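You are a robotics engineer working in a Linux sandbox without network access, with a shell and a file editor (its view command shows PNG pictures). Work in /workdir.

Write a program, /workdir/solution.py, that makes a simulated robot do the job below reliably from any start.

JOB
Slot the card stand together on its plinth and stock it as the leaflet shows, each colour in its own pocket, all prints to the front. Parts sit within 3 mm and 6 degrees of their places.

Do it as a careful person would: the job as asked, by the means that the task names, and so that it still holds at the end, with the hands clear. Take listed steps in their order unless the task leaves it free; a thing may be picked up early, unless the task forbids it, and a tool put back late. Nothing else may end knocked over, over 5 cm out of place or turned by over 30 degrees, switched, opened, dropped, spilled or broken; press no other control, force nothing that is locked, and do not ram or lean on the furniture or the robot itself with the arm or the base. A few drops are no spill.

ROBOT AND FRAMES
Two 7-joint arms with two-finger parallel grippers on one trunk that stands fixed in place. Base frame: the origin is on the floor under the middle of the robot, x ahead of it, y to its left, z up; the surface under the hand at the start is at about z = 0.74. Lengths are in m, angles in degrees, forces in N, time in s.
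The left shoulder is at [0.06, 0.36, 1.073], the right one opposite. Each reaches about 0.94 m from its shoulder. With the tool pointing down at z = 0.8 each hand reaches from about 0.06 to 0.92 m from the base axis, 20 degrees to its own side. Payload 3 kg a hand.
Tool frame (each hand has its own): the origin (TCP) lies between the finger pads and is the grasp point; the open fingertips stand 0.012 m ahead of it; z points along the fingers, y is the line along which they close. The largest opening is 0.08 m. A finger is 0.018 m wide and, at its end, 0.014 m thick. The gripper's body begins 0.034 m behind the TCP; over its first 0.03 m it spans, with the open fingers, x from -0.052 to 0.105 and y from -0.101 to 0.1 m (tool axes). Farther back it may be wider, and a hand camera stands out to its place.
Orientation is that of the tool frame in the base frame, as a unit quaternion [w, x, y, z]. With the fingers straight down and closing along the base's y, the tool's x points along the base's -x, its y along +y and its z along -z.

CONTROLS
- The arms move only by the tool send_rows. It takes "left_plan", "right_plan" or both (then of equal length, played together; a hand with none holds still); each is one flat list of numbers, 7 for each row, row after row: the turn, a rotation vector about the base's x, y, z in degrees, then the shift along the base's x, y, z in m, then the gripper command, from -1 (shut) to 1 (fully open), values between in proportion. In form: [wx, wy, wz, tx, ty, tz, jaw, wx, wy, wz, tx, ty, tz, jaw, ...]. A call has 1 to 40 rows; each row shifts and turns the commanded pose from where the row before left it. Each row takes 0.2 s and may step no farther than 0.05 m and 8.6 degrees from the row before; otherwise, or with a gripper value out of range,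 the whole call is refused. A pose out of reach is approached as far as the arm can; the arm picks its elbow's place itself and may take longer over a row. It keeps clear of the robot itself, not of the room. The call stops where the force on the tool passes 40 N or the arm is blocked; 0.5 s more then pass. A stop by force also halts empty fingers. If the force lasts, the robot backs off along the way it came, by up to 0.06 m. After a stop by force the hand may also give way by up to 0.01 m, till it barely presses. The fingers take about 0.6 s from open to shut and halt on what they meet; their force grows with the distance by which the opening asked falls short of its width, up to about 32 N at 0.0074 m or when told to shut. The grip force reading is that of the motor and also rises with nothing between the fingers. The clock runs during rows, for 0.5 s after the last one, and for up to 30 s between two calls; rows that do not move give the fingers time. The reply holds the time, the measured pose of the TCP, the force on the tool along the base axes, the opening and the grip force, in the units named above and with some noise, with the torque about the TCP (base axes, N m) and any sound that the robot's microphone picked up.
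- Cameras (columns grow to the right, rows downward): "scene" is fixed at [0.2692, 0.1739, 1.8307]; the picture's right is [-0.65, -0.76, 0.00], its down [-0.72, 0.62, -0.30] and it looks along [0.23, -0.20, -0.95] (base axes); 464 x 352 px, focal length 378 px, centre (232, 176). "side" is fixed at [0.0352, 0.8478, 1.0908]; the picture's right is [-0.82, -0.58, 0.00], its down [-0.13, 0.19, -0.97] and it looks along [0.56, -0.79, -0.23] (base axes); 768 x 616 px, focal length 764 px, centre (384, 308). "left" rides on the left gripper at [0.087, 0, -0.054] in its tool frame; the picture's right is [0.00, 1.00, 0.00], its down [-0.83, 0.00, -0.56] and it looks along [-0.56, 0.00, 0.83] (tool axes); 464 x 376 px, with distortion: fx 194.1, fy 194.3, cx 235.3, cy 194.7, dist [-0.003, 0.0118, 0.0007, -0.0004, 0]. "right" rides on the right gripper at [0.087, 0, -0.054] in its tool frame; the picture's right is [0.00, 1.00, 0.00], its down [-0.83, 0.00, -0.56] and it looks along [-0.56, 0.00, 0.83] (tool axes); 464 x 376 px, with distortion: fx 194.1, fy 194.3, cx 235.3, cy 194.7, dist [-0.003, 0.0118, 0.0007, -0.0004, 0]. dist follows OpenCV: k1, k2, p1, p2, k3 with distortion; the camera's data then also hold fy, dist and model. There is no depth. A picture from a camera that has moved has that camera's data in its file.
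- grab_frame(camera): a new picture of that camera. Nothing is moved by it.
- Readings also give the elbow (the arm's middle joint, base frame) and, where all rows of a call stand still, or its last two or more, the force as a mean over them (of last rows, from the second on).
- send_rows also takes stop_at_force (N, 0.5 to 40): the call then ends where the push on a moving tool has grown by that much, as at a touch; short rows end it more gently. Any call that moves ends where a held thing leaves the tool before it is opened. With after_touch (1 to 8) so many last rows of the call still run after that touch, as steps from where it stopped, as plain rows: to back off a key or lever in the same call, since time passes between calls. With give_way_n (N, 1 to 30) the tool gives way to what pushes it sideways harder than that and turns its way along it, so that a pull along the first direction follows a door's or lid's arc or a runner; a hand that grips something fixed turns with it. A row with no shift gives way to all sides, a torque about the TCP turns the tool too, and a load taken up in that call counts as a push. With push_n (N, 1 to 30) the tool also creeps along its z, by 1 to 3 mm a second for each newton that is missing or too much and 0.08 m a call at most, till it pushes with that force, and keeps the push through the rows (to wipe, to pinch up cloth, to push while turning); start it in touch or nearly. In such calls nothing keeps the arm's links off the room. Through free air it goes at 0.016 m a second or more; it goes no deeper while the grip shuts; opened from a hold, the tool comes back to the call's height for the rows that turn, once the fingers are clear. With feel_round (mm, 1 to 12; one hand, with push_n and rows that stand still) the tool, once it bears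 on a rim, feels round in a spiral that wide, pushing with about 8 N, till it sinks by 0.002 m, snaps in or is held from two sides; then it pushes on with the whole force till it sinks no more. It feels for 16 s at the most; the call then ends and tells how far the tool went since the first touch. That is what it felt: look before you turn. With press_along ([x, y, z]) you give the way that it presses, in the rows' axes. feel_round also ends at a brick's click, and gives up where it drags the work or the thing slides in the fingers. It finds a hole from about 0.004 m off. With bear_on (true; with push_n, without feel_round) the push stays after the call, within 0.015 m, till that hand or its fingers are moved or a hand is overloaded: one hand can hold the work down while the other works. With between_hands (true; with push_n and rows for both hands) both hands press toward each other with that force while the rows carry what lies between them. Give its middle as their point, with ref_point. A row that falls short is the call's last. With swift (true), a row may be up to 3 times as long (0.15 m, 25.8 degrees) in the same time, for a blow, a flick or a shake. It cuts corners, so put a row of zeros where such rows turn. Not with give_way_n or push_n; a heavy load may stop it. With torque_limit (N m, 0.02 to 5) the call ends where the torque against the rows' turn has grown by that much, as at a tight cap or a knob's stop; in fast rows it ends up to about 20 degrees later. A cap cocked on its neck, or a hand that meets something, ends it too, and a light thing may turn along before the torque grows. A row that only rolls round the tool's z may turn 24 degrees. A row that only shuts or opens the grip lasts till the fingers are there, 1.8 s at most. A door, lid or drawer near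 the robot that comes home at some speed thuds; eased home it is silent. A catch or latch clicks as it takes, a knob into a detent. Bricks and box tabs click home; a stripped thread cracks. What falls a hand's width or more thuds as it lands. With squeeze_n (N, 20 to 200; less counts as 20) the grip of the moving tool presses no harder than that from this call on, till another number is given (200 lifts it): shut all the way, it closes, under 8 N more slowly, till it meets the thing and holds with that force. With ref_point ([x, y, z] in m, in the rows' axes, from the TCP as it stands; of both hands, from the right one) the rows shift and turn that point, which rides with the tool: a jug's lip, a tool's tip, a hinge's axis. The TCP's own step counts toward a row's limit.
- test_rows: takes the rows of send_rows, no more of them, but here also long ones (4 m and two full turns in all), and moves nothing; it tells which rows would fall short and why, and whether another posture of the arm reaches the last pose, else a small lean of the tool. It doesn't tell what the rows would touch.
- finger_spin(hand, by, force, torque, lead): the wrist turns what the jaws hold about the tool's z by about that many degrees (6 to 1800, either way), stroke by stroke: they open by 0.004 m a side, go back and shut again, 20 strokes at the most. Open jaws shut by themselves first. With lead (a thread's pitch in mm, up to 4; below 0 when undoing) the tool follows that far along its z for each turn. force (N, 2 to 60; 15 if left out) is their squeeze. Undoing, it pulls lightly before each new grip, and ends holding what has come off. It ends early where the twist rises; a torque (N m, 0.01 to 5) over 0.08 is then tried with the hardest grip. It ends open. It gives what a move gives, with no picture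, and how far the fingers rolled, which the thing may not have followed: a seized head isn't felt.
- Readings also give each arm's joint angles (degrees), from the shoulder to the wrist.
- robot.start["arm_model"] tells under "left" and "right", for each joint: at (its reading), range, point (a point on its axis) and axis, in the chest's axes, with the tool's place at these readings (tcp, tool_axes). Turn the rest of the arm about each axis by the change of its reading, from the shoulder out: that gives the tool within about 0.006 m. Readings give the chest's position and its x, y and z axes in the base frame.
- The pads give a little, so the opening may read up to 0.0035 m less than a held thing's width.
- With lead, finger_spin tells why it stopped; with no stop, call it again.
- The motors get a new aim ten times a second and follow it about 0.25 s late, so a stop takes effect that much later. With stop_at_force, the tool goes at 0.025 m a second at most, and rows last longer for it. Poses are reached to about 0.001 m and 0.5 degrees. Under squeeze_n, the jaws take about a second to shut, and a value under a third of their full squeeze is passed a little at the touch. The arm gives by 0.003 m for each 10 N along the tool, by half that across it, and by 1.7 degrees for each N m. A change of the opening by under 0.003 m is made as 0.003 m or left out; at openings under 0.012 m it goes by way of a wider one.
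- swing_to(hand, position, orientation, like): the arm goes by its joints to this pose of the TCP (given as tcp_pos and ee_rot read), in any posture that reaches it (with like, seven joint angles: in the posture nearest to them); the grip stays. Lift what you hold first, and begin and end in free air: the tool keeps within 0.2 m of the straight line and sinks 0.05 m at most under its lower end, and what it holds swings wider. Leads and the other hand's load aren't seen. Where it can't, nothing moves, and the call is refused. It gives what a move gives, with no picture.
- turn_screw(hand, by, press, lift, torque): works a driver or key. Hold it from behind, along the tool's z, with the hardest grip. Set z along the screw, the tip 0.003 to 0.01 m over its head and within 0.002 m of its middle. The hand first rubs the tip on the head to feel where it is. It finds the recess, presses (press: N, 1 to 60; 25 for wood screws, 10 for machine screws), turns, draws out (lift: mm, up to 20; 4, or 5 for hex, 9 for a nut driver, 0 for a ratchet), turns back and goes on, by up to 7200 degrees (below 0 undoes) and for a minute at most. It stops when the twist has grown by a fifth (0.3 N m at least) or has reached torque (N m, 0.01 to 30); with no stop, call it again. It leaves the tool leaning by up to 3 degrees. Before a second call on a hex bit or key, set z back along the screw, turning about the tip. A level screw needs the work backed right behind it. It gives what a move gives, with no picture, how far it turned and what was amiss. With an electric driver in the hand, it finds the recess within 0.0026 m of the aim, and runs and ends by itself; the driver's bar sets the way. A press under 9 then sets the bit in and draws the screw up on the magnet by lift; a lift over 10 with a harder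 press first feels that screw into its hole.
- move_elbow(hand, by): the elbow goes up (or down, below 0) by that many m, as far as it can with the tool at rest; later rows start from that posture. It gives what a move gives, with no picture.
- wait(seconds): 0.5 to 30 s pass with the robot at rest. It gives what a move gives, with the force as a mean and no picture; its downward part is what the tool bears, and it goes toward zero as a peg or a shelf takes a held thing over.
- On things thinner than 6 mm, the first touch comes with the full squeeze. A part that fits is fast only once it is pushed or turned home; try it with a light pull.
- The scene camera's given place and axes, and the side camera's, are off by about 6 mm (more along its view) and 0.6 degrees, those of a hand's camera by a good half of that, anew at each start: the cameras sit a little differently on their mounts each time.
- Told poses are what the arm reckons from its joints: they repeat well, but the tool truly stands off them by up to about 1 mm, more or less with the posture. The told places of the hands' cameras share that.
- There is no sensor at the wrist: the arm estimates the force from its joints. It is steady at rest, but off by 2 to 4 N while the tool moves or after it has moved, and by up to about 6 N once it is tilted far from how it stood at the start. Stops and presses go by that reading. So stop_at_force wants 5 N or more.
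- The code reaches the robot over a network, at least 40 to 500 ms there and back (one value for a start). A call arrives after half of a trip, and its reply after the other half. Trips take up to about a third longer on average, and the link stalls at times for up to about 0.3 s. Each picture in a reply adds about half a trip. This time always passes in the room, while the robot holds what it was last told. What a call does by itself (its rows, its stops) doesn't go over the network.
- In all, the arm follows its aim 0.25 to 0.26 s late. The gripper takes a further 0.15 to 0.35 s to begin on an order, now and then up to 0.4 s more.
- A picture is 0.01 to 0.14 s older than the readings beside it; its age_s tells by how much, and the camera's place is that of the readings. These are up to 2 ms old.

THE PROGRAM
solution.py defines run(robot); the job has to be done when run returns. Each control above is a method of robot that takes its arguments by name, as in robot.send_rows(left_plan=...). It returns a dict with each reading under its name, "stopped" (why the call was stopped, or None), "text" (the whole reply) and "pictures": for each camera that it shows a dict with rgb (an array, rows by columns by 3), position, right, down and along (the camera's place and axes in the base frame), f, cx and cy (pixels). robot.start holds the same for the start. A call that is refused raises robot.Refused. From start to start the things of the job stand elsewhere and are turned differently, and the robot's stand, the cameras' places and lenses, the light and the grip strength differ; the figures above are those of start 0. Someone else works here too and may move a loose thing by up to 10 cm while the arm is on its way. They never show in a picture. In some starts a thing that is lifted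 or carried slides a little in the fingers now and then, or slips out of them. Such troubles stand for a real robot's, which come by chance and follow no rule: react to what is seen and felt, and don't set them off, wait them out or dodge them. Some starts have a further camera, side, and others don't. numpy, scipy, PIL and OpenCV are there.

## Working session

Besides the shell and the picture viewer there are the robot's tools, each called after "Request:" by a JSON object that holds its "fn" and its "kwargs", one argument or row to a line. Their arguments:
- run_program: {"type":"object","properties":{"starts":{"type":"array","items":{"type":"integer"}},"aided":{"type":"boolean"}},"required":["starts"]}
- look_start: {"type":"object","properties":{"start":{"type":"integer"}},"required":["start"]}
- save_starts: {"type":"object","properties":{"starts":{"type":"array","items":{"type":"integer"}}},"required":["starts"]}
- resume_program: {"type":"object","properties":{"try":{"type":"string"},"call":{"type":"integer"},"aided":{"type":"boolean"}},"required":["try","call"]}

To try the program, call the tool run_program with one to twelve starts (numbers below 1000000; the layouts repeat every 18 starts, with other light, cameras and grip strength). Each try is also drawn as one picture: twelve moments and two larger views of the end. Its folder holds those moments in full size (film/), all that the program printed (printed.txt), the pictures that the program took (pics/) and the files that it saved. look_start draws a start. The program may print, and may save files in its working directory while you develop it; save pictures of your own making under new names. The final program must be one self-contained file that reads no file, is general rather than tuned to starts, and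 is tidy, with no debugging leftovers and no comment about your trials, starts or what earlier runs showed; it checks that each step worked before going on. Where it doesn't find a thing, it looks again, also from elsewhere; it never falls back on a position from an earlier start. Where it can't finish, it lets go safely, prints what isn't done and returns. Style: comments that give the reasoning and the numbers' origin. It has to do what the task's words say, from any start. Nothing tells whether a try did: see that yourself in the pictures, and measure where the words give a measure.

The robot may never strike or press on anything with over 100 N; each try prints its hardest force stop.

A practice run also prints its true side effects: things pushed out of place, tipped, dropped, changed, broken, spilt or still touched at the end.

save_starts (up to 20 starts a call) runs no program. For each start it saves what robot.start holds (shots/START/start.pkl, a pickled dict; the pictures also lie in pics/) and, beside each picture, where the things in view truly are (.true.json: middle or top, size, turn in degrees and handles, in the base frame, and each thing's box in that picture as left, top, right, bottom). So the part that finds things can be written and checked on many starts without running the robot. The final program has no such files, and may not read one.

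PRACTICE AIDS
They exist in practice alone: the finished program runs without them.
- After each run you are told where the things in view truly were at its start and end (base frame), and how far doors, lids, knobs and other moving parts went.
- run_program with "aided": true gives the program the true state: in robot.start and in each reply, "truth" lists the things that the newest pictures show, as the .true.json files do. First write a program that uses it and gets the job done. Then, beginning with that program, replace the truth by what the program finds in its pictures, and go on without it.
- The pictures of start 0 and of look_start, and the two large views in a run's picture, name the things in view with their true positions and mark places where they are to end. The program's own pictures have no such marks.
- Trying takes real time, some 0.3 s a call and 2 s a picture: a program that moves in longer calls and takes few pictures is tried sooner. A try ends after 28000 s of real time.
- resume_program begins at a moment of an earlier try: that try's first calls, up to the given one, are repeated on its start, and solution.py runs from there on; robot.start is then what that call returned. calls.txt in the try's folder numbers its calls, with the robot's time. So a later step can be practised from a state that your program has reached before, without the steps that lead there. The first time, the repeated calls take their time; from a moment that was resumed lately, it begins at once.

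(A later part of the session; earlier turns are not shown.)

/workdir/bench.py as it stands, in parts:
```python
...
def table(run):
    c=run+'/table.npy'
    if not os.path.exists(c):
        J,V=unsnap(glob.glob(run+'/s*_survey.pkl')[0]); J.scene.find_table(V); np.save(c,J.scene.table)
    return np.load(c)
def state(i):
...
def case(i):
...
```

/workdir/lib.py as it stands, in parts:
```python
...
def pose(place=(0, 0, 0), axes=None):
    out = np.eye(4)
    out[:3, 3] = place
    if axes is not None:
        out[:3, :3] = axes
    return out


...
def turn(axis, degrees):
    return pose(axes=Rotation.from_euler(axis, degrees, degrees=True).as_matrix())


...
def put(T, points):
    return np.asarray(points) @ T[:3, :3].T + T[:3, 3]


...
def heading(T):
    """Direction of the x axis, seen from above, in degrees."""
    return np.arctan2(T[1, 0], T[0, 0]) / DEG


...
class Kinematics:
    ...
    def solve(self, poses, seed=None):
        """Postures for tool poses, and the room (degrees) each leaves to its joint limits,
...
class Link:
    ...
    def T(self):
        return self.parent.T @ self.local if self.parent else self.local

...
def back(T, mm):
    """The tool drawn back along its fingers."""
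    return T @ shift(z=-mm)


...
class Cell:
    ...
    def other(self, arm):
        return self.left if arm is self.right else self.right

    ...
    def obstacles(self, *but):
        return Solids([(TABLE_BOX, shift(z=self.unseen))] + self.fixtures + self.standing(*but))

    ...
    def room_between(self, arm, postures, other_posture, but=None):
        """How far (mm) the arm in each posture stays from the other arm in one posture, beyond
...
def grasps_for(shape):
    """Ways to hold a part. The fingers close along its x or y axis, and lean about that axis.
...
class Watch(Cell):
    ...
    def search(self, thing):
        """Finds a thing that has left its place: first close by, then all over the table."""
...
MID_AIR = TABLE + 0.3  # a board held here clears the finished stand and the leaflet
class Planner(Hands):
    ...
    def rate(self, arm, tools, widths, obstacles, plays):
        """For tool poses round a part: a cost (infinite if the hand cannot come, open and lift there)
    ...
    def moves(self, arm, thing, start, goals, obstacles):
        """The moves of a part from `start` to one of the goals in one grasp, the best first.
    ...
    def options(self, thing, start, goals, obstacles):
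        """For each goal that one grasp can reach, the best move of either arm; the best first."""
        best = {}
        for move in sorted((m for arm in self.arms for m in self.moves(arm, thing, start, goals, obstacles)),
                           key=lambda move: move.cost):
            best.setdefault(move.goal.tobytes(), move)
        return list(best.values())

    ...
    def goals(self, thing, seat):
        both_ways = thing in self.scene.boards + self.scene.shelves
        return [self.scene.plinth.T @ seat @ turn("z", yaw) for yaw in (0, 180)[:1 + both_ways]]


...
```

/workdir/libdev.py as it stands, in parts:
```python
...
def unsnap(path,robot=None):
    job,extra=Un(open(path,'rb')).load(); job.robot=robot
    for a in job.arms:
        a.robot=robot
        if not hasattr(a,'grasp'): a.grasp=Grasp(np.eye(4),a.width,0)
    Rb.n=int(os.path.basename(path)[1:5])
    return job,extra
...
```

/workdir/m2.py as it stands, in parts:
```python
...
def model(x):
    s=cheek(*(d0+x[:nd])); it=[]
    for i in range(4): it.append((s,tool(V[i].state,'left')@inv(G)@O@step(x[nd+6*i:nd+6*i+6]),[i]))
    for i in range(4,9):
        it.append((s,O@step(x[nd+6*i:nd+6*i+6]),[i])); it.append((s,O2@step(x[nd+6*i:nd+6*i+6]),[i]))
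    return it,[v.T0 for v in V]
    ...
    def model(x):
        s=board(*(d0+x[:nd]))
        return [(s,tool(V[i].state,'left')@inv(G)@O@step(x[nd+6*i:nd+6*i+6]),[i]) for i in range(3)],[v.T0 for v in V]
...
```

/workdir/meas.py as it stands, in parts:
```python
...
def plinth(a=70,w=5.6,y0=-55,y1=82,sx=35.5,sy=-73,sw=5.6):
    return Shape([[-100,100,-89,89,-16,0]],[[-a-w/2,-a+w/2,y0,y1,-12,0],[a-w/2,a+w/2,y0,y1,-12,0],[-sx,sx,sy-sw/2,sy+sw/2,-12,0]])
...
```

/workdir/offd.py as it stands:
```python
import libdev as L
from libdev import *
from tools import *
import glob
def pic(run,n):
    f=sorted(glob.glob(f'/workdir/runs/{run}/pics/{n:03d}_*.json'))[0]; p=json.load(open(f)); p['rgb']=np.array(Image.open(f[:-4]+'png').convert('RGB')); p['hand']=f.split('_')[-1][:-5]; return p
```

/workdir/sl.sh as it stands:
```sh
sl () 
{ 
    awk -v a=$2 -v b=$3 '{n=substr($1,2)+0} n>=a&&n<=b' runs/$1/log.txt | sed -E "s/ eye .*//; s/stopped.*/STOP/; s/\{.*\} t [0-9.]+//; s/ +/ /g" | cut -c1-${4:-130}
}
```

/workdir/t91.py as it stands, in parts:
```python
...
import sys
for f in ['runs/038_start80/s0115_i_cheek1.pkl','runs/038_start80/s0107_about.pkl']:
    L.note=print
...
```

View /workdir/v/a.png

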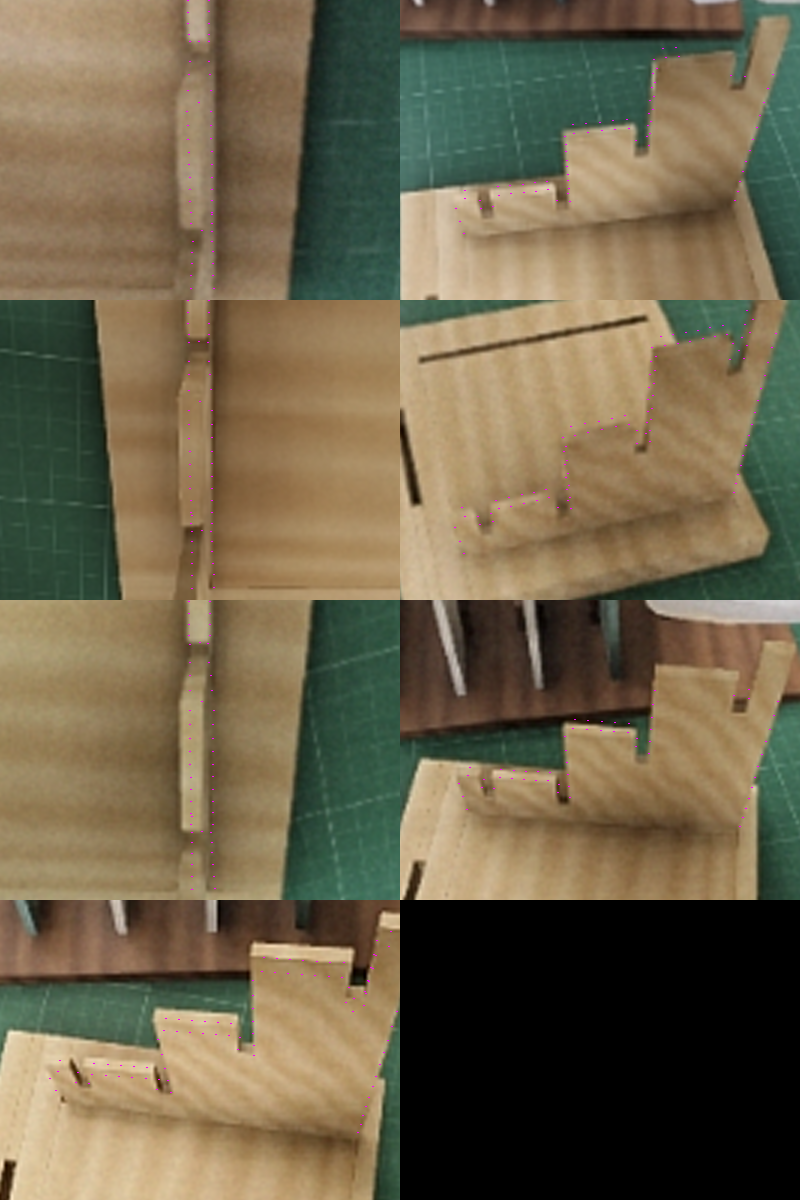

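```bash
cd /workdir; cat > slips.py <<'EOF'
import glob,re,sys
for d in sorted(sum((glob.glob(f'runs/{p}_start*') for p in sys.argv[1:]),[])):
    Ls=open(d+'/log.txt').read().split('\n'); part=None
    for i,l in enumerate(Ls):
        m=re.search(r'  pick (.*?) (left|right)',l)
        if m: part=m.group(1); i0=i
        if 'TROUBLE' in l and ('left the tool' in l or 'slipped' in l):
            calls=[x for x in Ls[i0:i] if ' send_ ' in x or ' swing ' in x]
            g=max(k for k,x in enumerate(calls) if 'squeeze' in x)
            t0=float(re.search(r' t ([\d.]+)',calls[g]).group(1)); t1=float(re.search(r' t ([\d.]+)',calls[-1]).group(1))
            pos=re.search(r't [\d.]+ (\[.*?\])',calls[-1]).group(1)
            f=next((x for x in Ls[i:i+60] if 'FIND' in x or 'ADVANCE' in x and x!=Ls[i+2] and 0),'')
            f=re.sub(r'array|\(|\)|\s+',' ',f)
            print(d[5:],part,'call+%d'%(len(calls)-1-g),'%.0fs'%(t1-t0),calls[-1].split()[1],pos,'|',re.sub(r'\s+',' ',f)[:110])
EOF
python slips.py 036 038
```

```text
036_start65 board 4 call+1 2s send_ [544.7 350.3 873.5] | [251] FIND board 4 True [544.67, 351.23, 798.71] , [ 0., -0., 1.] 
036_start65 shelf 2 call+3 5s swing [ 393.6 -169.1  980.5] | [355] FIND shelf 2 True [ 389.36, -173.31, 778.5 ] , [-0., 0., 1.] 
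036_start65 pink pack call+1 1s send_ [ 455.7 -257.2  875.6] | [559] FIND pink pack True [ 454.83, -257.47, 798.52] , [ 0.01, -0.01, 1. ] 
036_start65 purple pack call+2 4s send_ [ 529.1 -152.5  998.4] | [771] FIND purple pack True [ 586.54, -175.74, 760.47] , [0., 1., 0.] 
036_start66 shelf 1 call+1 2s send_ [ 514.3 -309.6  844.6] | [413] FIND shelf 1 True [ 508.7 , -311.85, 778.18] , [0., 0., 1.] 
036_start68 board 2 call+1 2s send_ [548.3 424.4 864.7] | [166] FIND board 2 True [547.37, 424.35, 791.98] , [0., 0., 1.] 
036_start70 blue pack call+5 10s swing [ 527.1 -348.8  974.2] | [504] FIND blue pack True [ 521.11, -327.87, 798.05] , [ 0., -0., 1.] 
036_start70 blue pack call+1 2s send_ [ 521.7 -327.1  878.8] | [527] FIND blue pack True [ 520.8 , -328.88, 797.74] , [-0., 0., 1.] 
036_start70 red pack call+1 1s send_ [ 698.4 -323.4  874. ] | [582] FIND red pack True [ 698.96, -323.05, 789.97] , [0. , 0.01, 1. ] 
036_start71 cheek 1 call+3 8s swing [508.5 -99.  955. ] | 
036_start71 shelf 2 call+5 9s swing [ 375.  -297.3  970.8] | [284] FIND shelf 2 True [ 364.55, -300.41, 777.07] , [-0., 0., 1.] 
036_start71 pink pack call+3 5s swing [ 585.3 -420.1  938.8] | [512] FIND pink pack True [ 594.84, -444.42, 758.27] , [-0.01, -0.99, -0.13] 
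036_start73 pink pack call+1 2s send_ [ 614.6 -433.6  875.4] | [501] FIND pink pack True [ 618.83, -425.09, 798.84] , [-0. , 0.01, 1. ] 
038_start76 cheek 2 call+6 10s swing [ 454.6 -285.4  891.7] | 
038_start76 board 2 call+1 2s send_ [398.2 248.5 865.5] | [286] FIND board 2 True [395.39, 250.98, 791.66] , [-0.01, -0.05, 1. ] 
038_start76 green pack call+3 5s swing [ 500.8 -209.8  913.2] | [600] FIND green pack True [ 507.41, -209.95, 798.13] , [0., 0., 1.] 
038_start76 yellow pack call+1 2s send_ [ 388.  -257.5  808.3] | [644] FIND yellow pack True [ 408.62, -268.86, 759.83] , [-0., 1., 0.] 
038_start76 blue pack call+1 2s send_ [ 455.1 -286.4  873.7] | [791] FIND blue pack True [ 456.29, -286.39, 797.95] , [-0., 0., 1.] 
038_start80 cheek 1 call+7 16s send_ [500.6 -38.4 868.7] | 
038_start81 red pack call+3 5s swing [ 656.3 -258.8  927.7] | [521] FIND red pack True [ 666.41, -271.28, 796.95] , [-0.2 , 0.02, 0.98] 
038_start83 shelf 2 call+1 2s send_ [ 404.6 -210.2  836. ] | [297] FIND shelf 2 True [ 403.96, -210.33, 778.19] , [-0. , 0.01, 1. ] 
038_start83 purple pack call+1 2s send_ [ 529.9 -152.7  882.1] | [706] FIND purple pack True [ 529.85, -154.31, 797.94] , [ 0., -0., 1.] 
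038_start85 cheek 2 call+3 5s swing [651.5 319.  963.7] | [117] FIND cheek 2 True [603.31, 346.95, 786.11] , [-0.75, -0. , 0.67] 
038_start87 cheek 1 call+3 5s swing [600.3 119.8 961.6] | [78] FIND cheek 1 True [568.46, 160.43, 792.94] , [-0.57, -0. , 0.82] 
038_start87 yellow pack call+2 3s send_ [ 650.  -218.   996.6] | [459] FIND yellow pack True [ 702.33, -185.61, 755.83] , [ 0. , -1. , 0.08] 
```

```bash
cd /workdir; grep -l "w 47\|w 27\|w 58" runs/0[23]*/log.txt; for r in 038_start87 038_start85; do echo == $r; grep -n "pick cheek\|SETDOWN cheek\|TROUBLE\|FIND cheek\|REL cheek\|TAPS cheek" runs/$r/log.txt | head -30 | cut -c1-170; done
```

```text
runs/032_start43/log.txt
runs/036_start67/log.txt
runs/036_start72/log.txt
runs/036_start73/log.txt
runs/038_start85/log.txt
== 038_start87
70:[59]   pick cheek 1 left cost 0.8 w 5 open 15 at [ 0.  36.  85.3] dir [ 0.  0. -1.] lean [ 0.  0. -1.]
82:[68] TROUBLE in insert : stopped (left hand): the held thing left the tool
94:[78]    FIND cheek 1 True (array([568.46, 160.43, 792.94]), array([-0.57, -0.  ,  0.82]))
110:[82]   pick cheek 1 left cost 1.4 w 5 open 23 at [ 0.  36.  90.3] dir [ 0.  0. -1.] lean [ 0.55  0.09 -0.83]
129:[100]    REL cheek 1 [-1.25  0.99 33.17 -0.14  0.12 -0.33] eye [235.29 -26.74 205.76]
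133:[104]    REL cheek 1 [-0.03 -1.33 19.32 -0.28  0.15  0.16] eye [235.41 -26.41 206.09]
139:[110]    REL cheek 1 [-0.07 -0.3  -0.01  0.08 -0.11  0.15] eye [235.1  -27.07 206.52]
145:[113]   pick cheek 2 left cost 0.6 w 5 open 23 at [ 0.  36.  85.3] dir [ 0.  0. -1.] lean [ 0. -0. -1.]
163:[130]    REL cheek 2 [-0.08  0.61 33.13  0.37 -0.2  -0.01] eye [131.21  35.59 234.05]
167:[134]    REL cheek 2 [-0.31 -1.79 19.76 -0.3   0.17  0.06] eye [131.32  35.4  233.88]
174:[140]    REL cheek 2 [ 1.22  0.25 -0.01 -0.04 -0.56  0.57] eye [131.14  35.33 233.85]
500:[404] TROUBLE in pick : there is no free way for the right hand
578:[450] TROUBLE in insert : stopped in row 4 (right hand): the held thing left the tool
670:[504] TROUBLE in next_move : there is no way to grasp the yellow pack
673:[504] TROUBLE in next_move : there is no way to grasp the yellow pack
686:[508] TROUBLE in next_move : there is no way to grasp the yellow pack
689:[508] TROUBLE in next_move : there is no way to grasp the yellow pack
702:[512] TROUBLE in next_move : there is no way to grasp the yellow pack
705:[512] TROUBLE in next_move : there is no way to grasp the yellow pack
718:[516] TROUBLE in next_move : there is no way to grasp the yellow pack
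721:[516] TROUBLE in next_move : there is no way to grasp the yellow pack
734:[520] TROUBLE in next_move : there is no way to grasp the yellow pack
737:[520] TROUBLE in next_move : there is no way to grasp the yellow pack
750:[524] TROUBLE in next_move : there is no way to grasp the yellow pack
== 038_start85
83:[67]   pick cheek 1 left cost 0.9 w 5 open 15 at [ 0.  36.  85.3] dir [ 0.  0. -1.] lean [-0.  0. -1.]
101:[84]    REL cheek 1 [ 0.47  1.46 32.99  0.76  0.08  0.29] eye [244.75 -84.76 239.12]
105:[88]    REL cheek 1 [ 0.14 -0.97 20.39  0.45  0.16  0.38] eye [244.74 -84.86 239.08]
111:[94]    REL cheek 1 [-0.01  0.   -0.    0.12  0.17  0.01] eye [245.06 -84.47 238.79]
117:[97]   pick cheek 2 left cost 0.6 w 5 open 23 at [ 0.  36.  85.3] dir [ 0.  0. -1.] lean [-0.  0. -1.]
129:[106] TROUBLE in insert : stopped (left hand): the held thing left the tool
142:[117]    FIND cheek 2 True (array([603.31, 346.95, 786.11]), array([-0.75, -0.  ,  0.67]))
154:[121]   pick cheek 2 left cost 5.3 w 47 open 65 at [-14.39  44.45  80.  ] dir [ 0.87 -0.   -0.5 ] lean [-0.2  -0.06 -0.98]
165:[130]   SETDOWN cheek 2 [0.65 0.2  0.74] [0. 0. 1.]
195:[162]    FIND cheek 2 True (array([676.97, 242.19, 749.8 ]), array([-1.  ,  0.05,  0.07]))
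214:[167] TROUBLE in next_move : there is no way to grasp the cheek 2
217:[167] TROUBLE in next_move : there is no way to grasp the cheek 2
235:[173] TROUBLE in next_move : there is no way to grasp the cheek 2
238:[173] TROUBLE in next_move : there is no way to grasp the cheek 2
256:[179] TROUBLE in next_move : there is no way to grasp the cheek 2
259:[179] TROUBLE in next_move : there is no way to grasp the cheek 2
277:[185] TROUBLE in next_move : there is no way to grasp the cheek 2
280:[185] TROUBLE in next_move : there is no way to grasp the cheek 2
298:[191] TROUBLE in next_move : there is no way to grasp the cheek 2
301:[191] TROUBLE in next_move : there is no way to grasp the cheek 2
319:[197] TROUBLE in next_move : there is no way to grasp the cheek 2
```

```bash
cd /workdir; cat bench.py; cat b0_flat.txt | cut -c1-160 | head -30; cat t87.py
```

```text
# bench.py KIND N [ids]: random fall poses; does the planner get the part seated (ideal execution)?
import os; os.environ['OMP_NUM_THREADS']=os.environ['OPENBLAS_NUM_THREADS']='1'
from offd import *
import sys,time,multiprocessing as mp,traceback
L.note=lambda *a:None
kind=sys.argv[1]
F={}
for f in sorted(glob.glob(f'runs/03[68]_start*/s*_adv_*.pkl')):
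    if any(k in f.split('_')[-1] for k in kind.split(',')) and not any(f'start{n}' in f for n in (80,85)): F.setdefault((os.path.dirname(f),f.split('_')[-1]),f)
F=list(F.values())
def table(run):
    c=run+'/table.npy'
    if not os.path.exists(c):
        J,V=unsnap(glob.glob(run+'/s*_survey.pkl')[0]); J.scene.find_table(V); np.save(c,J.scene.table)
    return np.load(c)
def state(i):
    r=np.random.default_rng(i); f=F[r.integers(len(F))]; J,_=unsnap(f); S=J.scene; J.setbacks=[]
    if hasattr(Scene,'find_table'): S.table=table(os.path.dirname(f))
    t=[x for x in S.things if tag(x)==f[:-4].split('_')[-1]][0]; a=t.T[:2,3]; b=(S.plinth.T@J.cur)[:2,3]; t.parent=None; ob=J.obstacles(t)
    while 1:
        p=a+(b-a)*r.random()+r.normal(size=2)*0.055
        rest=turn('y' if t.shape is CHEEK or t.shape is PACK and r.random()<.15 else 'x',r.choice([90,-90]))
        T=pose([*p,TABLE])@turn('z',r.random()*360)@resting(t.shape,rest)[0]
        P=[raised(T,m) for m in np.arange(0,30,.5)]; ok=ob.clearance(t.shape.boxes,P)>-.1*MM
        if ok.any() and p[0]>S.tray.T[0,3]-.13: t.local=P[ok.argmax()]; return J,t,f
def case(i):
    J,t,f=state(i); S=J.scene; t0=time.time(); steps=[]; res='LONG'; T0=t.T
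    try:
        for _ in range(9):
            m,mv=J.next_move(t,J.cur); k='p' if mv.grasp.pinch else 'g' if mv.grasp.width else 'DRAG'
            if m is t and any(apart(mv.goal,g)[0]<10 for g in J.goals(t,J.cur)): steps.append(k+'-in'); res='ok'; break
            if put(mv.goal,m.shape.middle)[2]>MID_AIR-.01: steps.append(k+'-hand'); res='ok'; break
            steps.append(('' if m is t else tag(m)+':')+k+('-up' if mv.goal[2,2]>.95 else '-lay')); m.parent=None; m.local=mv.goal
    except NoWay: res='NOWAY'
    except Exception: res=traceback.format_exc()
    return i,res,tag(t),np.round(put(T0,t.shape.middle)*1e3).astype(int).tolist(),steps,round(time.time()-t0)
if __name__=='__main__':
    ids=eval(sys.argv[2]); R=[]
    with mp.Pool(2) as p:
        for r in p.imap(case,ids): R.append(r); print(*r,flush=True)
    print('SUM',collections.Counter(r[1] for r in R),'mean s',np.mean([r[-1] for r in R]).round(),'max',max(r[-1] for r in R))
0 ok board4 [588, 282, 758] ['p-hand'] 13
1 ok board2 [594, 157, 758] ['board3:g-up', 'p-hand'] 15
2 NOWAY board2 [385, 270, 750] [] 84
3 ok pricesign [417, 331, 750] ['p-up', 'g-in'] 2
4 NOWAY cheek1 [645, 230, 759] [] 1
5 ok board4 [551, 333, 751] ['p-hand'] 20
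6 ok pricesign [443, 229, 751] ['p-lay', 'p-in'] 4
7 ok board4 [664, 324, 751] ['p-hand'] 13
8 ok pricesign [329, 273, 751] ['p-lay', 'p-up', 'g-in'] 3
9 NOWAY board1 [479, -83, 759] [] 466
10 ok cheek1 [486, 62, 759] ['yellowpack:g-up', 'p-in'] 9
11 ok pricesign [533, 113, 758] ['greenpack:g-up', 'p-lay', 'p-up', 'g-in'] 16
12 ok board2 [381, 190, 759] ['board3:g-up', 'p-hand'] 32
13 ok board4 [598, 181, 751] ['p-hand'] 13
14 ok cheek2 [519, 130, 759] ['p-up', 'g-in'] 1
from offd import *
import time
L.note=lambda *a:None
for f,name in (('038_start85/s0167_i_cheek2','cheek 2'),('038_start87/s0504_i_yellowpack','yellow pack'),('038_start80/s0499_i_board2','board 2')):
    J0,V0=unsnap(glob.glob(f'runs/{f[:11]}/s*_survey.pkl')[0]); J0.scene.find_table(V0)
    J,V=unsnap(f'runs/{f}.pkl'); S=J.scene; t=[x for x in S.things if x.name==name][0]; S.table=J0.scene.table
    print(name,S.table.min(0),S.table.max(0),np.round(J.spots(t,.03),2).tolist())
    t0=time.time(); m=J.first_move(t,J.goals(t,J.cur)); print('first',m and (m.cost,m.arm.name,m.grasp.width,m.goal[:3,3],m.goal[2,:3]),time.time()-t0)
    t0=time.time(); m=J.dragging(t); print('drag',m and (m.cost,m.arm.name,(m.goal-t.T)[:3,3]),time.time()-t0)
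```

```bash
cd /workdir; cp -r src src_bak9; timeout 570 python bench.py cheek,board,sign "range(40)" > b1_flat.txt 2>&1; cat b1_flat.txt
```

```text
0 ok board4 [588, 282, 758] ['p-hand'] 16
1 ok board2 [594, 157, 758] ['DRAG-lay', 'p-hand'] 19
2 NOWAY board2 [385, 270, 750] [] 92
3 ok pricesign [417, 331, 750] ['p-up', 'g-in'] 2
4 ok cheek1 [645, 230, 759] ['p-lay', 'p-up', 'g-in'] 3
5 ok board4 [551, 333, 751] ['p-hand'] 22
6 ok pricesign [443, 229, 751] ['DRAG-lay', 'DRAG-lay', 'purplepack:g-up', 'p-lay', 'p-in'] 69
7 ok board4 [664, 324, 751] ['p-hand'] 13
8 ok pricesign [329, 273, 751] ['p-lay', 'p-up', 'g-in'] 10
```

```bash
cd /workdir; cat > t93.py <<'EOF'
import sys; sys.argv=['x','cheek,board,sign']+sys.argv[1:]
from bench import *
import cProfile,pstats,signal
i=int(sys.argv[2])
def h(*a): raise KeyboardInterrupt
signal.signal(signal.SIGALRM,h); signal.alarm(int(sys.argv[3]))
for n in ('first_move','aside','dragging','meeting'):
    def w(n=n,f=getattr(Planner,n)):
        def g(s,t,*a):
            t0=time.time(); r=f(s,t,*a); print('   ',n,t.name,[x.name for x in a if hasattr(x,'name')],bool(r),round(time.time()-t0,1),flush=True); return r
        return g
    setattr(Planner,n,w())
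p=cProfile.Profile(); p.enable()
try: print(case(i))
except KeyboardInterrupt: pass
p.disable(); pstats.Stats(p).sort_stats('cumtime').print_stats(22)
EOF
(python t93.py 9 150 > /tmp/p9.txt 2>&1 &); python t93.py 2 150 > /tmp/p2.txt 2>&1; sleep 45; for f in /tmp/p2.txt /tmp/p9.txt; do grep -v "^$" $f | cut -c1-130 | head -24; grep -A24 ncalls $f | cut -c1-130; done
```

```text
    meeting board 2 [] False 0.0
    first_move board 2 [] False 0.0
    dragging board 2 [] False 0.1
    meeting board 2 [] False 0.0
    first_move board 2 ['purple pack'] False 0.0
    meeting board 2 [] False 0.0
    first_move board 2 ['green pack'] False 0.0
    meeting board 2 [] False 0.0
    first_move board 2 ['yellow pack'] False 0.0
    meeting board 2 [] False 0.0
    first_move board 2 ['shelf 1'] False 0.0
    meeting board 2 [] False 0.0
    first_move board 2 ['purple pack', 'green pack'] False 0.0
    meeting board 2 [] False 0.0
    first_move board 2 ['purple pack', 'yellow pack'] False 0.0
    meeting board 2 [] False 0.0
    first_move board 2 ['green pack', 'yellow pack'] False 0.0
    meeting board 2 [] False 0.0
    first_move board 2 ['purple pack', 'green pack', 'yellow pack'] False 0.0
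    meeting board 2 [] False 0.0
    first_move board 2 ['purple pack', 'green pack', 'yellow pack', 'shelf 1', 'shelf 2'] False 0.0
    meeting board 2 [] False 0.1
    first_move board 2 ['price sign'] False 0.1
    meeting board 2 [] False 0.0
   ncalls  tottime  percall  cumtime  percall filename:lineno(function)
        1    0.000    0.000   83.886   83.886 /workdir/bench.py:26(case)
        1    0.000    0.000   83.754   83.754 /workdir/libdev.py:2577(g)
        1    0.000    0.000   83.754   83.754 /workdir/libdev.py:2293(next_move)
        1    0.000    0.000   83.753   83.753 /workdir/libdev.py:2268(unblock)
    37/19    0.000    0.000   83.753    4.408 /workdir/t93.py:9(g)
       18    0.000    0.000   83.660    4.648 /workdir/libdev.py:2176(first_move)
       18    0.005    0.000   83.633    4.646 /workdir/libdev.py:2192(meeting)
       72    0.045    0.001   82.361    1.144 /workdir/libdev.py:2206(taking)
     7458   10.484    0.001   61.053    0.008 /workdir/libdev.py:314(solve)
   197349   21.231    0.000   29.817    0.000 /workdir/libdev.py:291(chain)
      212    0.096    0.000   26.647    0.126 /workdir/libdev.py:2058(rate)
      144    0.034    0.000   26.645    0.185 /workdir/libdev.py:2093(moves)
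     5682    1.840    0.000   16.534    0.003 /workdir/libdev.py:245(clearance)
    13093    2.807    0.000   14.699    0.001 /workdir/libdev.py:240(to_points)
   201396    9.400    0.000    9.400    0.000 {built-in method numpy._core._multiarray_umath.c_einsum}
     3629    0.225    0.000    5.541    0.002 /workdir/libdev.py:1228(room_between)
   983274    4.376    0.000    4.376    0.000 {method 'reduce' of 'numpy.ufunc' objects}


    meeting board 1 [] False 30.0
    first_move board 1 [] False 30.0
    dragging board 1 [] True 0.8
    meeting board 1 [] False 28.2
    first_move board 1 [] False 28.2
    dragging board 1 [] True 1.2
    meeting board 1 [] False 29.3
    first_move board 1 [] False 29.3
    dragging board 1 [] False 0.7
    meeting board 1 [] False 28.6
    first_move board 1 ['purple pack'] False 28.6
```

```bash
cd /workdir; cat > t94.py <<'EOF'
import sys; sys.argv=['x','cheek,board,sign']+sys.argv[1:]
from bench import *
def ana(J,t,*wo):
    S=J.scene; goals=J.goals(t,J.cur); ob=J.obstacles(t,*wo); print(t.name,'at',put(t.T,t.shape.middle),'plinth',S.plinth.T[:3,3])
    places = [pose([0.52, y, MID_AIR]) @ turn("z", yaw) @ turn("x", tilt) @ pose(-t.shape.middle) for y in (-0.07, 0.07) for yaw in range(0, 360, 30) for tilt in (50, -50)]
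    ops=J.options(t,t.T,places,ob); print(' options',len(ops),collections.Counter(m.arm.name for m in ops))
    for a in J.arms:
        G=grasps_for(t.shape); H=np.array([g.T for g in G]); W=np.array([g.width for g in G])
        print('  seat grasps',a.name,[int((J.rate(a,g@H,W,ob,(10,6))[0]<np.inf).sum()) for g in goals])
    for m in ops[:14]:
        o=J.other(m.arm); ms=J.moves(o,t,m.goal,goals,ob); post=m.arm.model.solve(m.goal@m.grasp.T)[0][0]; rooms=[]
        ms=[x for x in ms if not x.grasp.pinch]
        if ms:
            tools=np.array([m.goal@x.grasp.T for x in ms]); q=o.model.solve(tools)[0]; q2=o.model.solve(back(tools,90),q)[0]
            rooms=np.minimum(J.room_between(o,q,post,t),J.room_between(o,q2,post,t))
        print('   ',m.arm.name,round(m.cost,1),m.grasp.width,m.grasp.T[:3,3]*1e3,'yaw',round(heading(m.goal)),'tilt',m.goal[2,1].round(1),'y',put(m.goal,t.shape.middle)[1].round(2),'takes',len(ms),'room',np.max(rooms).round() if len(rooms) else None)
J,t,f=state(9); print(f); ana(J,t)
J,t,f=state(2); print(f); ana(J,t,*[p for p in J.scene.racked if p.parent is J.scene.rack])
J,V=unsnap('runs/038_start80/s0499_i_board2.pkl'); J.scene.table=table('runs/038_start80'); ana(J,J.scene.boards[1])
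EOF
python t94.py
```

```text
runs/036_start73/s0123_adv_board1.pkl
board 1 at [ 0.48 -0.08  0.76] plinth [ 0.53 -0.07  0.76]
 options 24 Counter({'left': 19, 'right': 5})
  seat grasps left [103, 103]
  seat grasps right [93, 93]
    left 4.5 58 [ 86.  -11.5  29. ] yaw -60 tilt -0.8 y 0.07 takes 0 room None
    left 4.5 58 [ 86.  -11.5  29. ] yaw -30 tilt -0.8 y 0.07 takes 0 room None
    left 4.5 58 [ 86.  -11.5  29. ] yaw 120 tilt -0.8 y -0.07 takes 152 room 2.0
    left 4.6 58 [ 86.  -11.5  29. ] yaw 120 tilt -0.8 y 0.07 takes 117 room 2.0
    left 4.6 58 [ 86.  -11.5  29. ] yaw -60 tilt -0.8 y -0.07 takes 0 room None
    left 4.6 58 [ 86.  -11.5  29. ] yaw -120 tilt -0.8 y -0.07 takes 87 room -36.0
    left 4.6 58 [ 86.  -11.5  29. ] yaw 90 tilt -0.8 y 0.07 takes 164 room 2.0
    left 4.6 58 [ 86.  -11.5  29. ] yaw -90 tilt -0.8 y -0.07 takes 81 room -67.0
    left 4.6 58 [ 86.  -11.5  29. ] yaw 150 tilt -0.8 y -0.07 takes 168 room 2.0
    left 4.6 58 [ 86.  -11.5  29. ] yaw -90 tilt -0.8 y 0.07 takes 22 room -67.0
    left 4.6 58 [ 86.  -11.5  29. ] yaw 0 tilt -0.8 y 0.07 takes 52 room -139.0
    left 4.6 58 [ 86.  -11.5  29. ] yaw 150 tilt -0.8 y 0.07 takes 173 room 2.0
    left 4.6 58 [ 86.  -11.5  29. ] yaw -150 tilt -0.8 y -0.07 takes 99 room -12.0
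    left 4.6 58 [ 86.  -11.5  29. ] yaw 180 tilt -0.8 y -0.07 takes 152 room 2.0
runs/038_start83/s0166_adv_board2.pkl
board 2 at [0.38 0.27 0.75] plinth [0.51 0.08 0.76]
 options 24 Counter({'left': 17, 'right': 7})
  seat grasps left [110, 110]
  seat grasps right [119, 119]
    left 7.9 27.5 [89.2 11.5  2.5] yaw 150 tilt 0.8 y -0.07 takes 100 room -143.0
    left 7.9 27.5 [89.2 11.5  2.5] yaw 180 tilt 0.8 y 0.07 takes 57 room -151.0
    left 7.9 27.5 [89.2 11.5  2.5] yaw -30 tilt 0.8 y 0.07 takes 200 room 15.0
    left 7.9 27.5 [89.2 11.5  2.5] yaw 0 tilt 0.8 y 0.07 takes 200 room 24.0
    left 7.9 27.5 [89.2 11.5  2.5] yaw 0 tilt 0.8 y -0.07 takes 188 room 24.0
    left 7.9 27.5 [89.2 11.5  2.5] yaw -30 tilt 0.8 y -0.07 takes 200 room 24.0
    left 8.0 27.5 [89.2 11.5  2.5] yaw 120 tilt 0.8 y -0.07 takes 0 room None
    left 8.0 27.5 [89.2 11.5  2.5] yaw 150 tilt 0.8 y 0.07 takes 0 room None
    left 8.0 27.5 [89.2 11.5  2.5] yaw -150 tilt 0.8 y 0.07 takes 181 room -151.0
    left 8.0 27.5 [89.2 11.5  2.5] yaw -60 tilt 0.8 y 0.07 takes 160 room -30.0
    left 8.0 27.5 [89.2 11.5  2.5] yaw 30 tilt 0.8 y 0.07 takes 178 room 24.0
    left 8.0 27.5 [89.2 11.5  2.5] yaw 90 tilt 0.8 y -0.07 takes 75 room 24.0
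    left 8.0 27.5 [89.2 11.5  2.5] yaw 30 tilt 0.8 y -0.07 takes 129 room 24.0
    left 8.0 27.5 [89.2 11.5  2.5] yaw 180 tilt 0.8 y -0.07 takes 198 room -144.0
board 2 at [0.58 0.14 0.75] plinth [0.47 0.02 0.76]
 options 24 Counter({'right': 17, 'left': 7})
  seat grasps left [98, 98]
  seat grasps right [113, 113]
    right 7.7 27.5 [ 89.2 -11.5   2.5] yaw -150 tilt -0.8 y 0.07 takes 83 room -143.0
    right 7.7 27.5 [ 89.2 -11.5   2.5] yaw 180 tilt -0.8 y -0.07 takes 45 room -151.0
    right 7.7 27.5 [ 89.2 -11.5   2.5] yaw 30 tilt -0.8 y -0.07 takes 179 room 17.0
    right 7.7 27.5 [ 89.2 -11.5   2.5] yaw 0 tilt -0.8 y -0.07 takes 192 room 24.0
    right 7.7 27.5 [ 89.2 -11.5   2.5] yaw 0 tilt -0.8 y 0.07 takes 146 room 24.0
    right 7.7 27.5 [ 89.2 -11.5   2.5] yaw 30 tilt -0.8 y 0.07 takes 176 room 24.0
    right 7.7 27.5 [ 89.2 -11.5   2.5] yaw -120 tilt -0.8 y 0.07 takes 0 room None
    right 7.7 27.5 [ 89.2 -11.5   2.5] yaw -150 tilt -0.8 y -0.07 takes 0 room None
    right 7.7 27.5 [ 89.2 -11.5   2.5] yaw 150 tilt -0.8 y -0.07 takes 151 room -152.0
    right 7.8 27.5 [ 89.2 -11.5   2.5] yaw 60 tilt -0.8 y -0.07 takes 139 room -30.0
    right 7.8 27.5 [ 89.2 -11.5   2.5] yaw -30 tilt -0.8 y -0.07 takes 136 room 24.0
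    right 7.8 27.5 [ 89.2 -11.5   2.5] yaw -90 tilt -0.8 y 0.07 takes 54 room 24.0
    right 7.8 27.5 [ 89.2 -11.5   2.5] yaw -30 tilt -0.8 y 0.07 takes 103 room 24.0
    right 7.8 27.5 [ 89.2 -11.5   2.5] yaw 180 tilt -0.8 y 0.07 takes 166 room -144.0
```

```bash
cd /workdir; . ./sl.sh; sl 038_start85 117 166 | cut -c1-170; ls runs/038_start85/film | head -20
```

```text
[117] fit 3 cheek 2:0.92/219 | cheek 2[ 0.17 0.99 0.63 -0.02 -2.55 -1.12]
[117] FIND cheek 2 True (array([603.31, 346.95, 786.11]), array([-0.75, -0. , 0.67]))
[117] fit 3 cheek 2:0.91/221 | cheek 2[-0.01 0.01 0.01 -0. -0.01 0.01]
[117] inspect cheek 2 left
[118] swing l 0 t 226.1 [633.3 348. 910.6] F [0.0, 0.7, 0.9] gap 79.9 
[120] swing l 0 t 230.2 [527.4 270.5 880.1] F [3.2, 1.4, 0.9] gap 79.9 
[121] fit 2 cheek 2:0.96/246 | cheek 2[-0.08 -0.62 0.36 0.19 -0.04 0.18]
[121] fit 2 cheek 2:0.96/247 | cheek 2[ 0. -0. 0. -0.01 -0. -0. ]
[121] fit 2 shelf 1:0.75/8 | shelf 1[ 0.19 0.43 0.42 -0.86 0.34 -0.63]
[121] fit 2 shelf 2:0.89/36 | shelf 2[ 0.44 0.05 1.47 0.65 -1.3 -0.02]
[121] fit 2 shelf 3:0.50/2 | shelf 3[-0.08 -0.16 0. 0.16 -0.09 -0.23]
[121] fit 2 green pack:1.00/3 | green pack[-0.03 -0.37 0.25 -0.24 0.15 0.23]
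[121] fit 2 purple pack:0.83/6 | purple pack[ 0.08 0.18 0. -0.46 0.21 -0.1 ]
[121] pick cheek 2 left cost 5.3 w 47 open 65 at [-14.39 44.45 80. ] dir [ 0.87 -0. -0.5 ] lean [-0.2 -0.06 -0.98]
[122] swing l 0 t 235.6 [617.2 306.1 892.1] F [0.0, 1.6, -0.6] gap 79.9 
[123] send_ l 1 t 236.5 [616.9 306.2 868. ] F [0.2, -0.6, 0.9] gap 79.9 
[124] fit 1 cheek 2:0.99/93 | cheek 2[-0.44 0.09 -1.24 -0.11 0.36 0.02]
[124] fit 3 cheek 2:0.96/339 | cheek 2[-0.34 0.1 0.1 -0.01 0.13 -0.06]
[125] send_ l 1 t 239.1 [616.7 305.3 867.3] F [-0.1, 0.1, 0.9] gap 64.9 
[126] send_ l 1 t 240.0 [614.4 304.4 854.2] F [-1.6, -0.2, 1.4] gap 64.9 
[127] send_ l 15 [605.5 302.1 810.8] F [0.9, -0.1, 0.9] gap 64.9 
[128] send_ l 1 t 244.5 [605.4 302.5 810.6] F [0.2, -0.2, 0.8] gap 64.9 
[129] send_ l 1 [605.4 302.5 810.7] F [0.6, 0.4, 0.6] gap 46.0 
[130] send_ l 5 t 247.9 [605.4 302.6 850.5] F [-0.3, -0.9, 0.9] gap 46.0 
[130] SETDOWN cheek 2 [0.65 0.2 0.74] [0. 0. 1.]
[131] send_ l 2 t 249.4 [605.1 302.6 905.1] F [-0.6, 0.5, 0.1] gap 46.0 
[132] swing l 0 t 252.3 [605.9 206.8 983.2] F [0.6, 2.3, 2.0] gap 46.0 
[133] send_ l 4 t 253.8 [606.3 206.7 853.1] F [1.3, 1.8, 1.1] gap 46.0 
[134] send_ r 3 t 255.3 [ 429.6 -183.3 984.5] F [0.7, 0.0, 0.3] gap 80.1 
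[135] swing r 0 t 257.9 [ 632.2 11.6 1088.8] F [1.1, 0.9, -1.6] gap 80.1 
[136] swing r 0 t 260.5 [ 723.7 61.8 1001.3] F [-0.6, -0.3, -0.7] gap 80.1 
[140] send_ l 1 t 262.3 [605.7 206.1 849.7] F [1.0, 1.8, 1.5] gap 46.0 
[141] send_ l 19 [606.2 205.7 819.1] F [0.0, 1.5, 2.6] gap 46.0 STOP
[142] send_ l 1 t 268.1 [606.1 205.7 819.1] F [1.1, 2.0, 2.7] gap 57.0 
[143] send_ l 4 t 269.6 [582.2 164.4 846.4] F [1.4, 3.3, 1.2] gap 57.0 
[143] ADVANCE cheek 2
[143] inspect cheek 2 left
[144] swing r 0 t 272.9 [ 665.1 -537.3 1115.7] F [1.4, -1.1, 1.0] gap 80.1 
[145] swing r 0 t 275.9 [ 229.7 -722.1 1100. ] F [-0.2, 0.1, 0.0] gap 80.1 
[146] send_ l 4 t 277.6 [582.1 165.3 976.7] F [0.1, 3.1, 0.7] gap 57.0 
[147] swing l 0 t 280.6 [672.5 250.2 899.8] F [0.3, -2.5, -0.6] gap 57.0 
[148] send_ l 1 t 282.1 [672.6 250.2 900.1] F [0.2, -2.9, -0.4] gap 79.9 
[150] send_ l 1 t 283.9 [672.6 250.1 925.1] F [0.1, -0.7, -1.0] gap 79.9 
[151] swing l 0 t 287.0 [524.1 99.1 899.9] F [1.1, 2.8, 0.7] gap 79.9 
[152] send_ l 1 t 287.9 [524.2 99.7 875.4] F [2.3, 1.8, 3.2] gap 79.9 
[153] fit 2 cheek 2:0.45/254 | cheek 2[ 0.15 -1.87 0. 0. 0. 0.31]
[153] SEARCH cheek 2
[154] send_ l 1 t 289.8 [524.3 99.4 900. ] F [3.0, 0.3, 1.3] gap 79.9 
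[155] swing l 0 t 291.9 [644.7 162. 987.4] F [0.5, 1.1, 0.9] gap 79.9 
[157] swing l 0 t 294.3 [617. 3. 911.9] F [-0.1, 2.9, 1.3] gap 79.9 
[159] send_ l 1 t 295.8 [617.1 2.2 936.4] F [0.0, 2.4, 0.8] gap 79.9 
[160] swing l 0 t 298.6 [626.6 333.3 962.7] F [1.4, -2.2, -0.6] gap 79.9 
[161] send_ l 1 t 299.4 [626.6 332.5 938.1] F [0.1, -2.6, -0.4] gap 79.9 
[162] fit 3 cheek 2:0.92/235 | cheek 2[ 0.49 1.46 -1.17 0.63 0.36 -0.62]
[162] FIND cheek 2 True (array([676.97, 242.19, 749.8 ]), array([-1. , 0.05, 0.07]))
[162] fit 3 cheek 2:0.92/235 | cheek 2[-0.01 0.01 -0. 0. -0. -0.02]
[162] fit 3 cheek 2:0.78/237 | cheek 2[ 0. -0.23 0.45 -0.21 -0. 0. ]
[162] fit 3 cheek 2:0.78/237 | cheek 2[ 0. -0.23 0.45 -0.21 -0. 0. ]
[163] swing l 0 t 304.2 [642.6 199.7 876.5] F [0.7, 2.7, 1.1] gap 79.9 
[165] send_ l 1 t 306.1 [642.7 200.5 901.8] F [1.0, 1.8, 2.0] gap 79.9 
[166] swing l 0 t 308.3 [675.5 297.9 867.1] F [0.7, -2.2, -0.6] gap 79.9 
00_0s.png
01_21s.png
02_39s.png
03_59s.png
04_78s.png
05_126s.png
06_163s.png
07_196s.png
08_236s.png
09_282s.png
10_333s.png
11_378s.png
```

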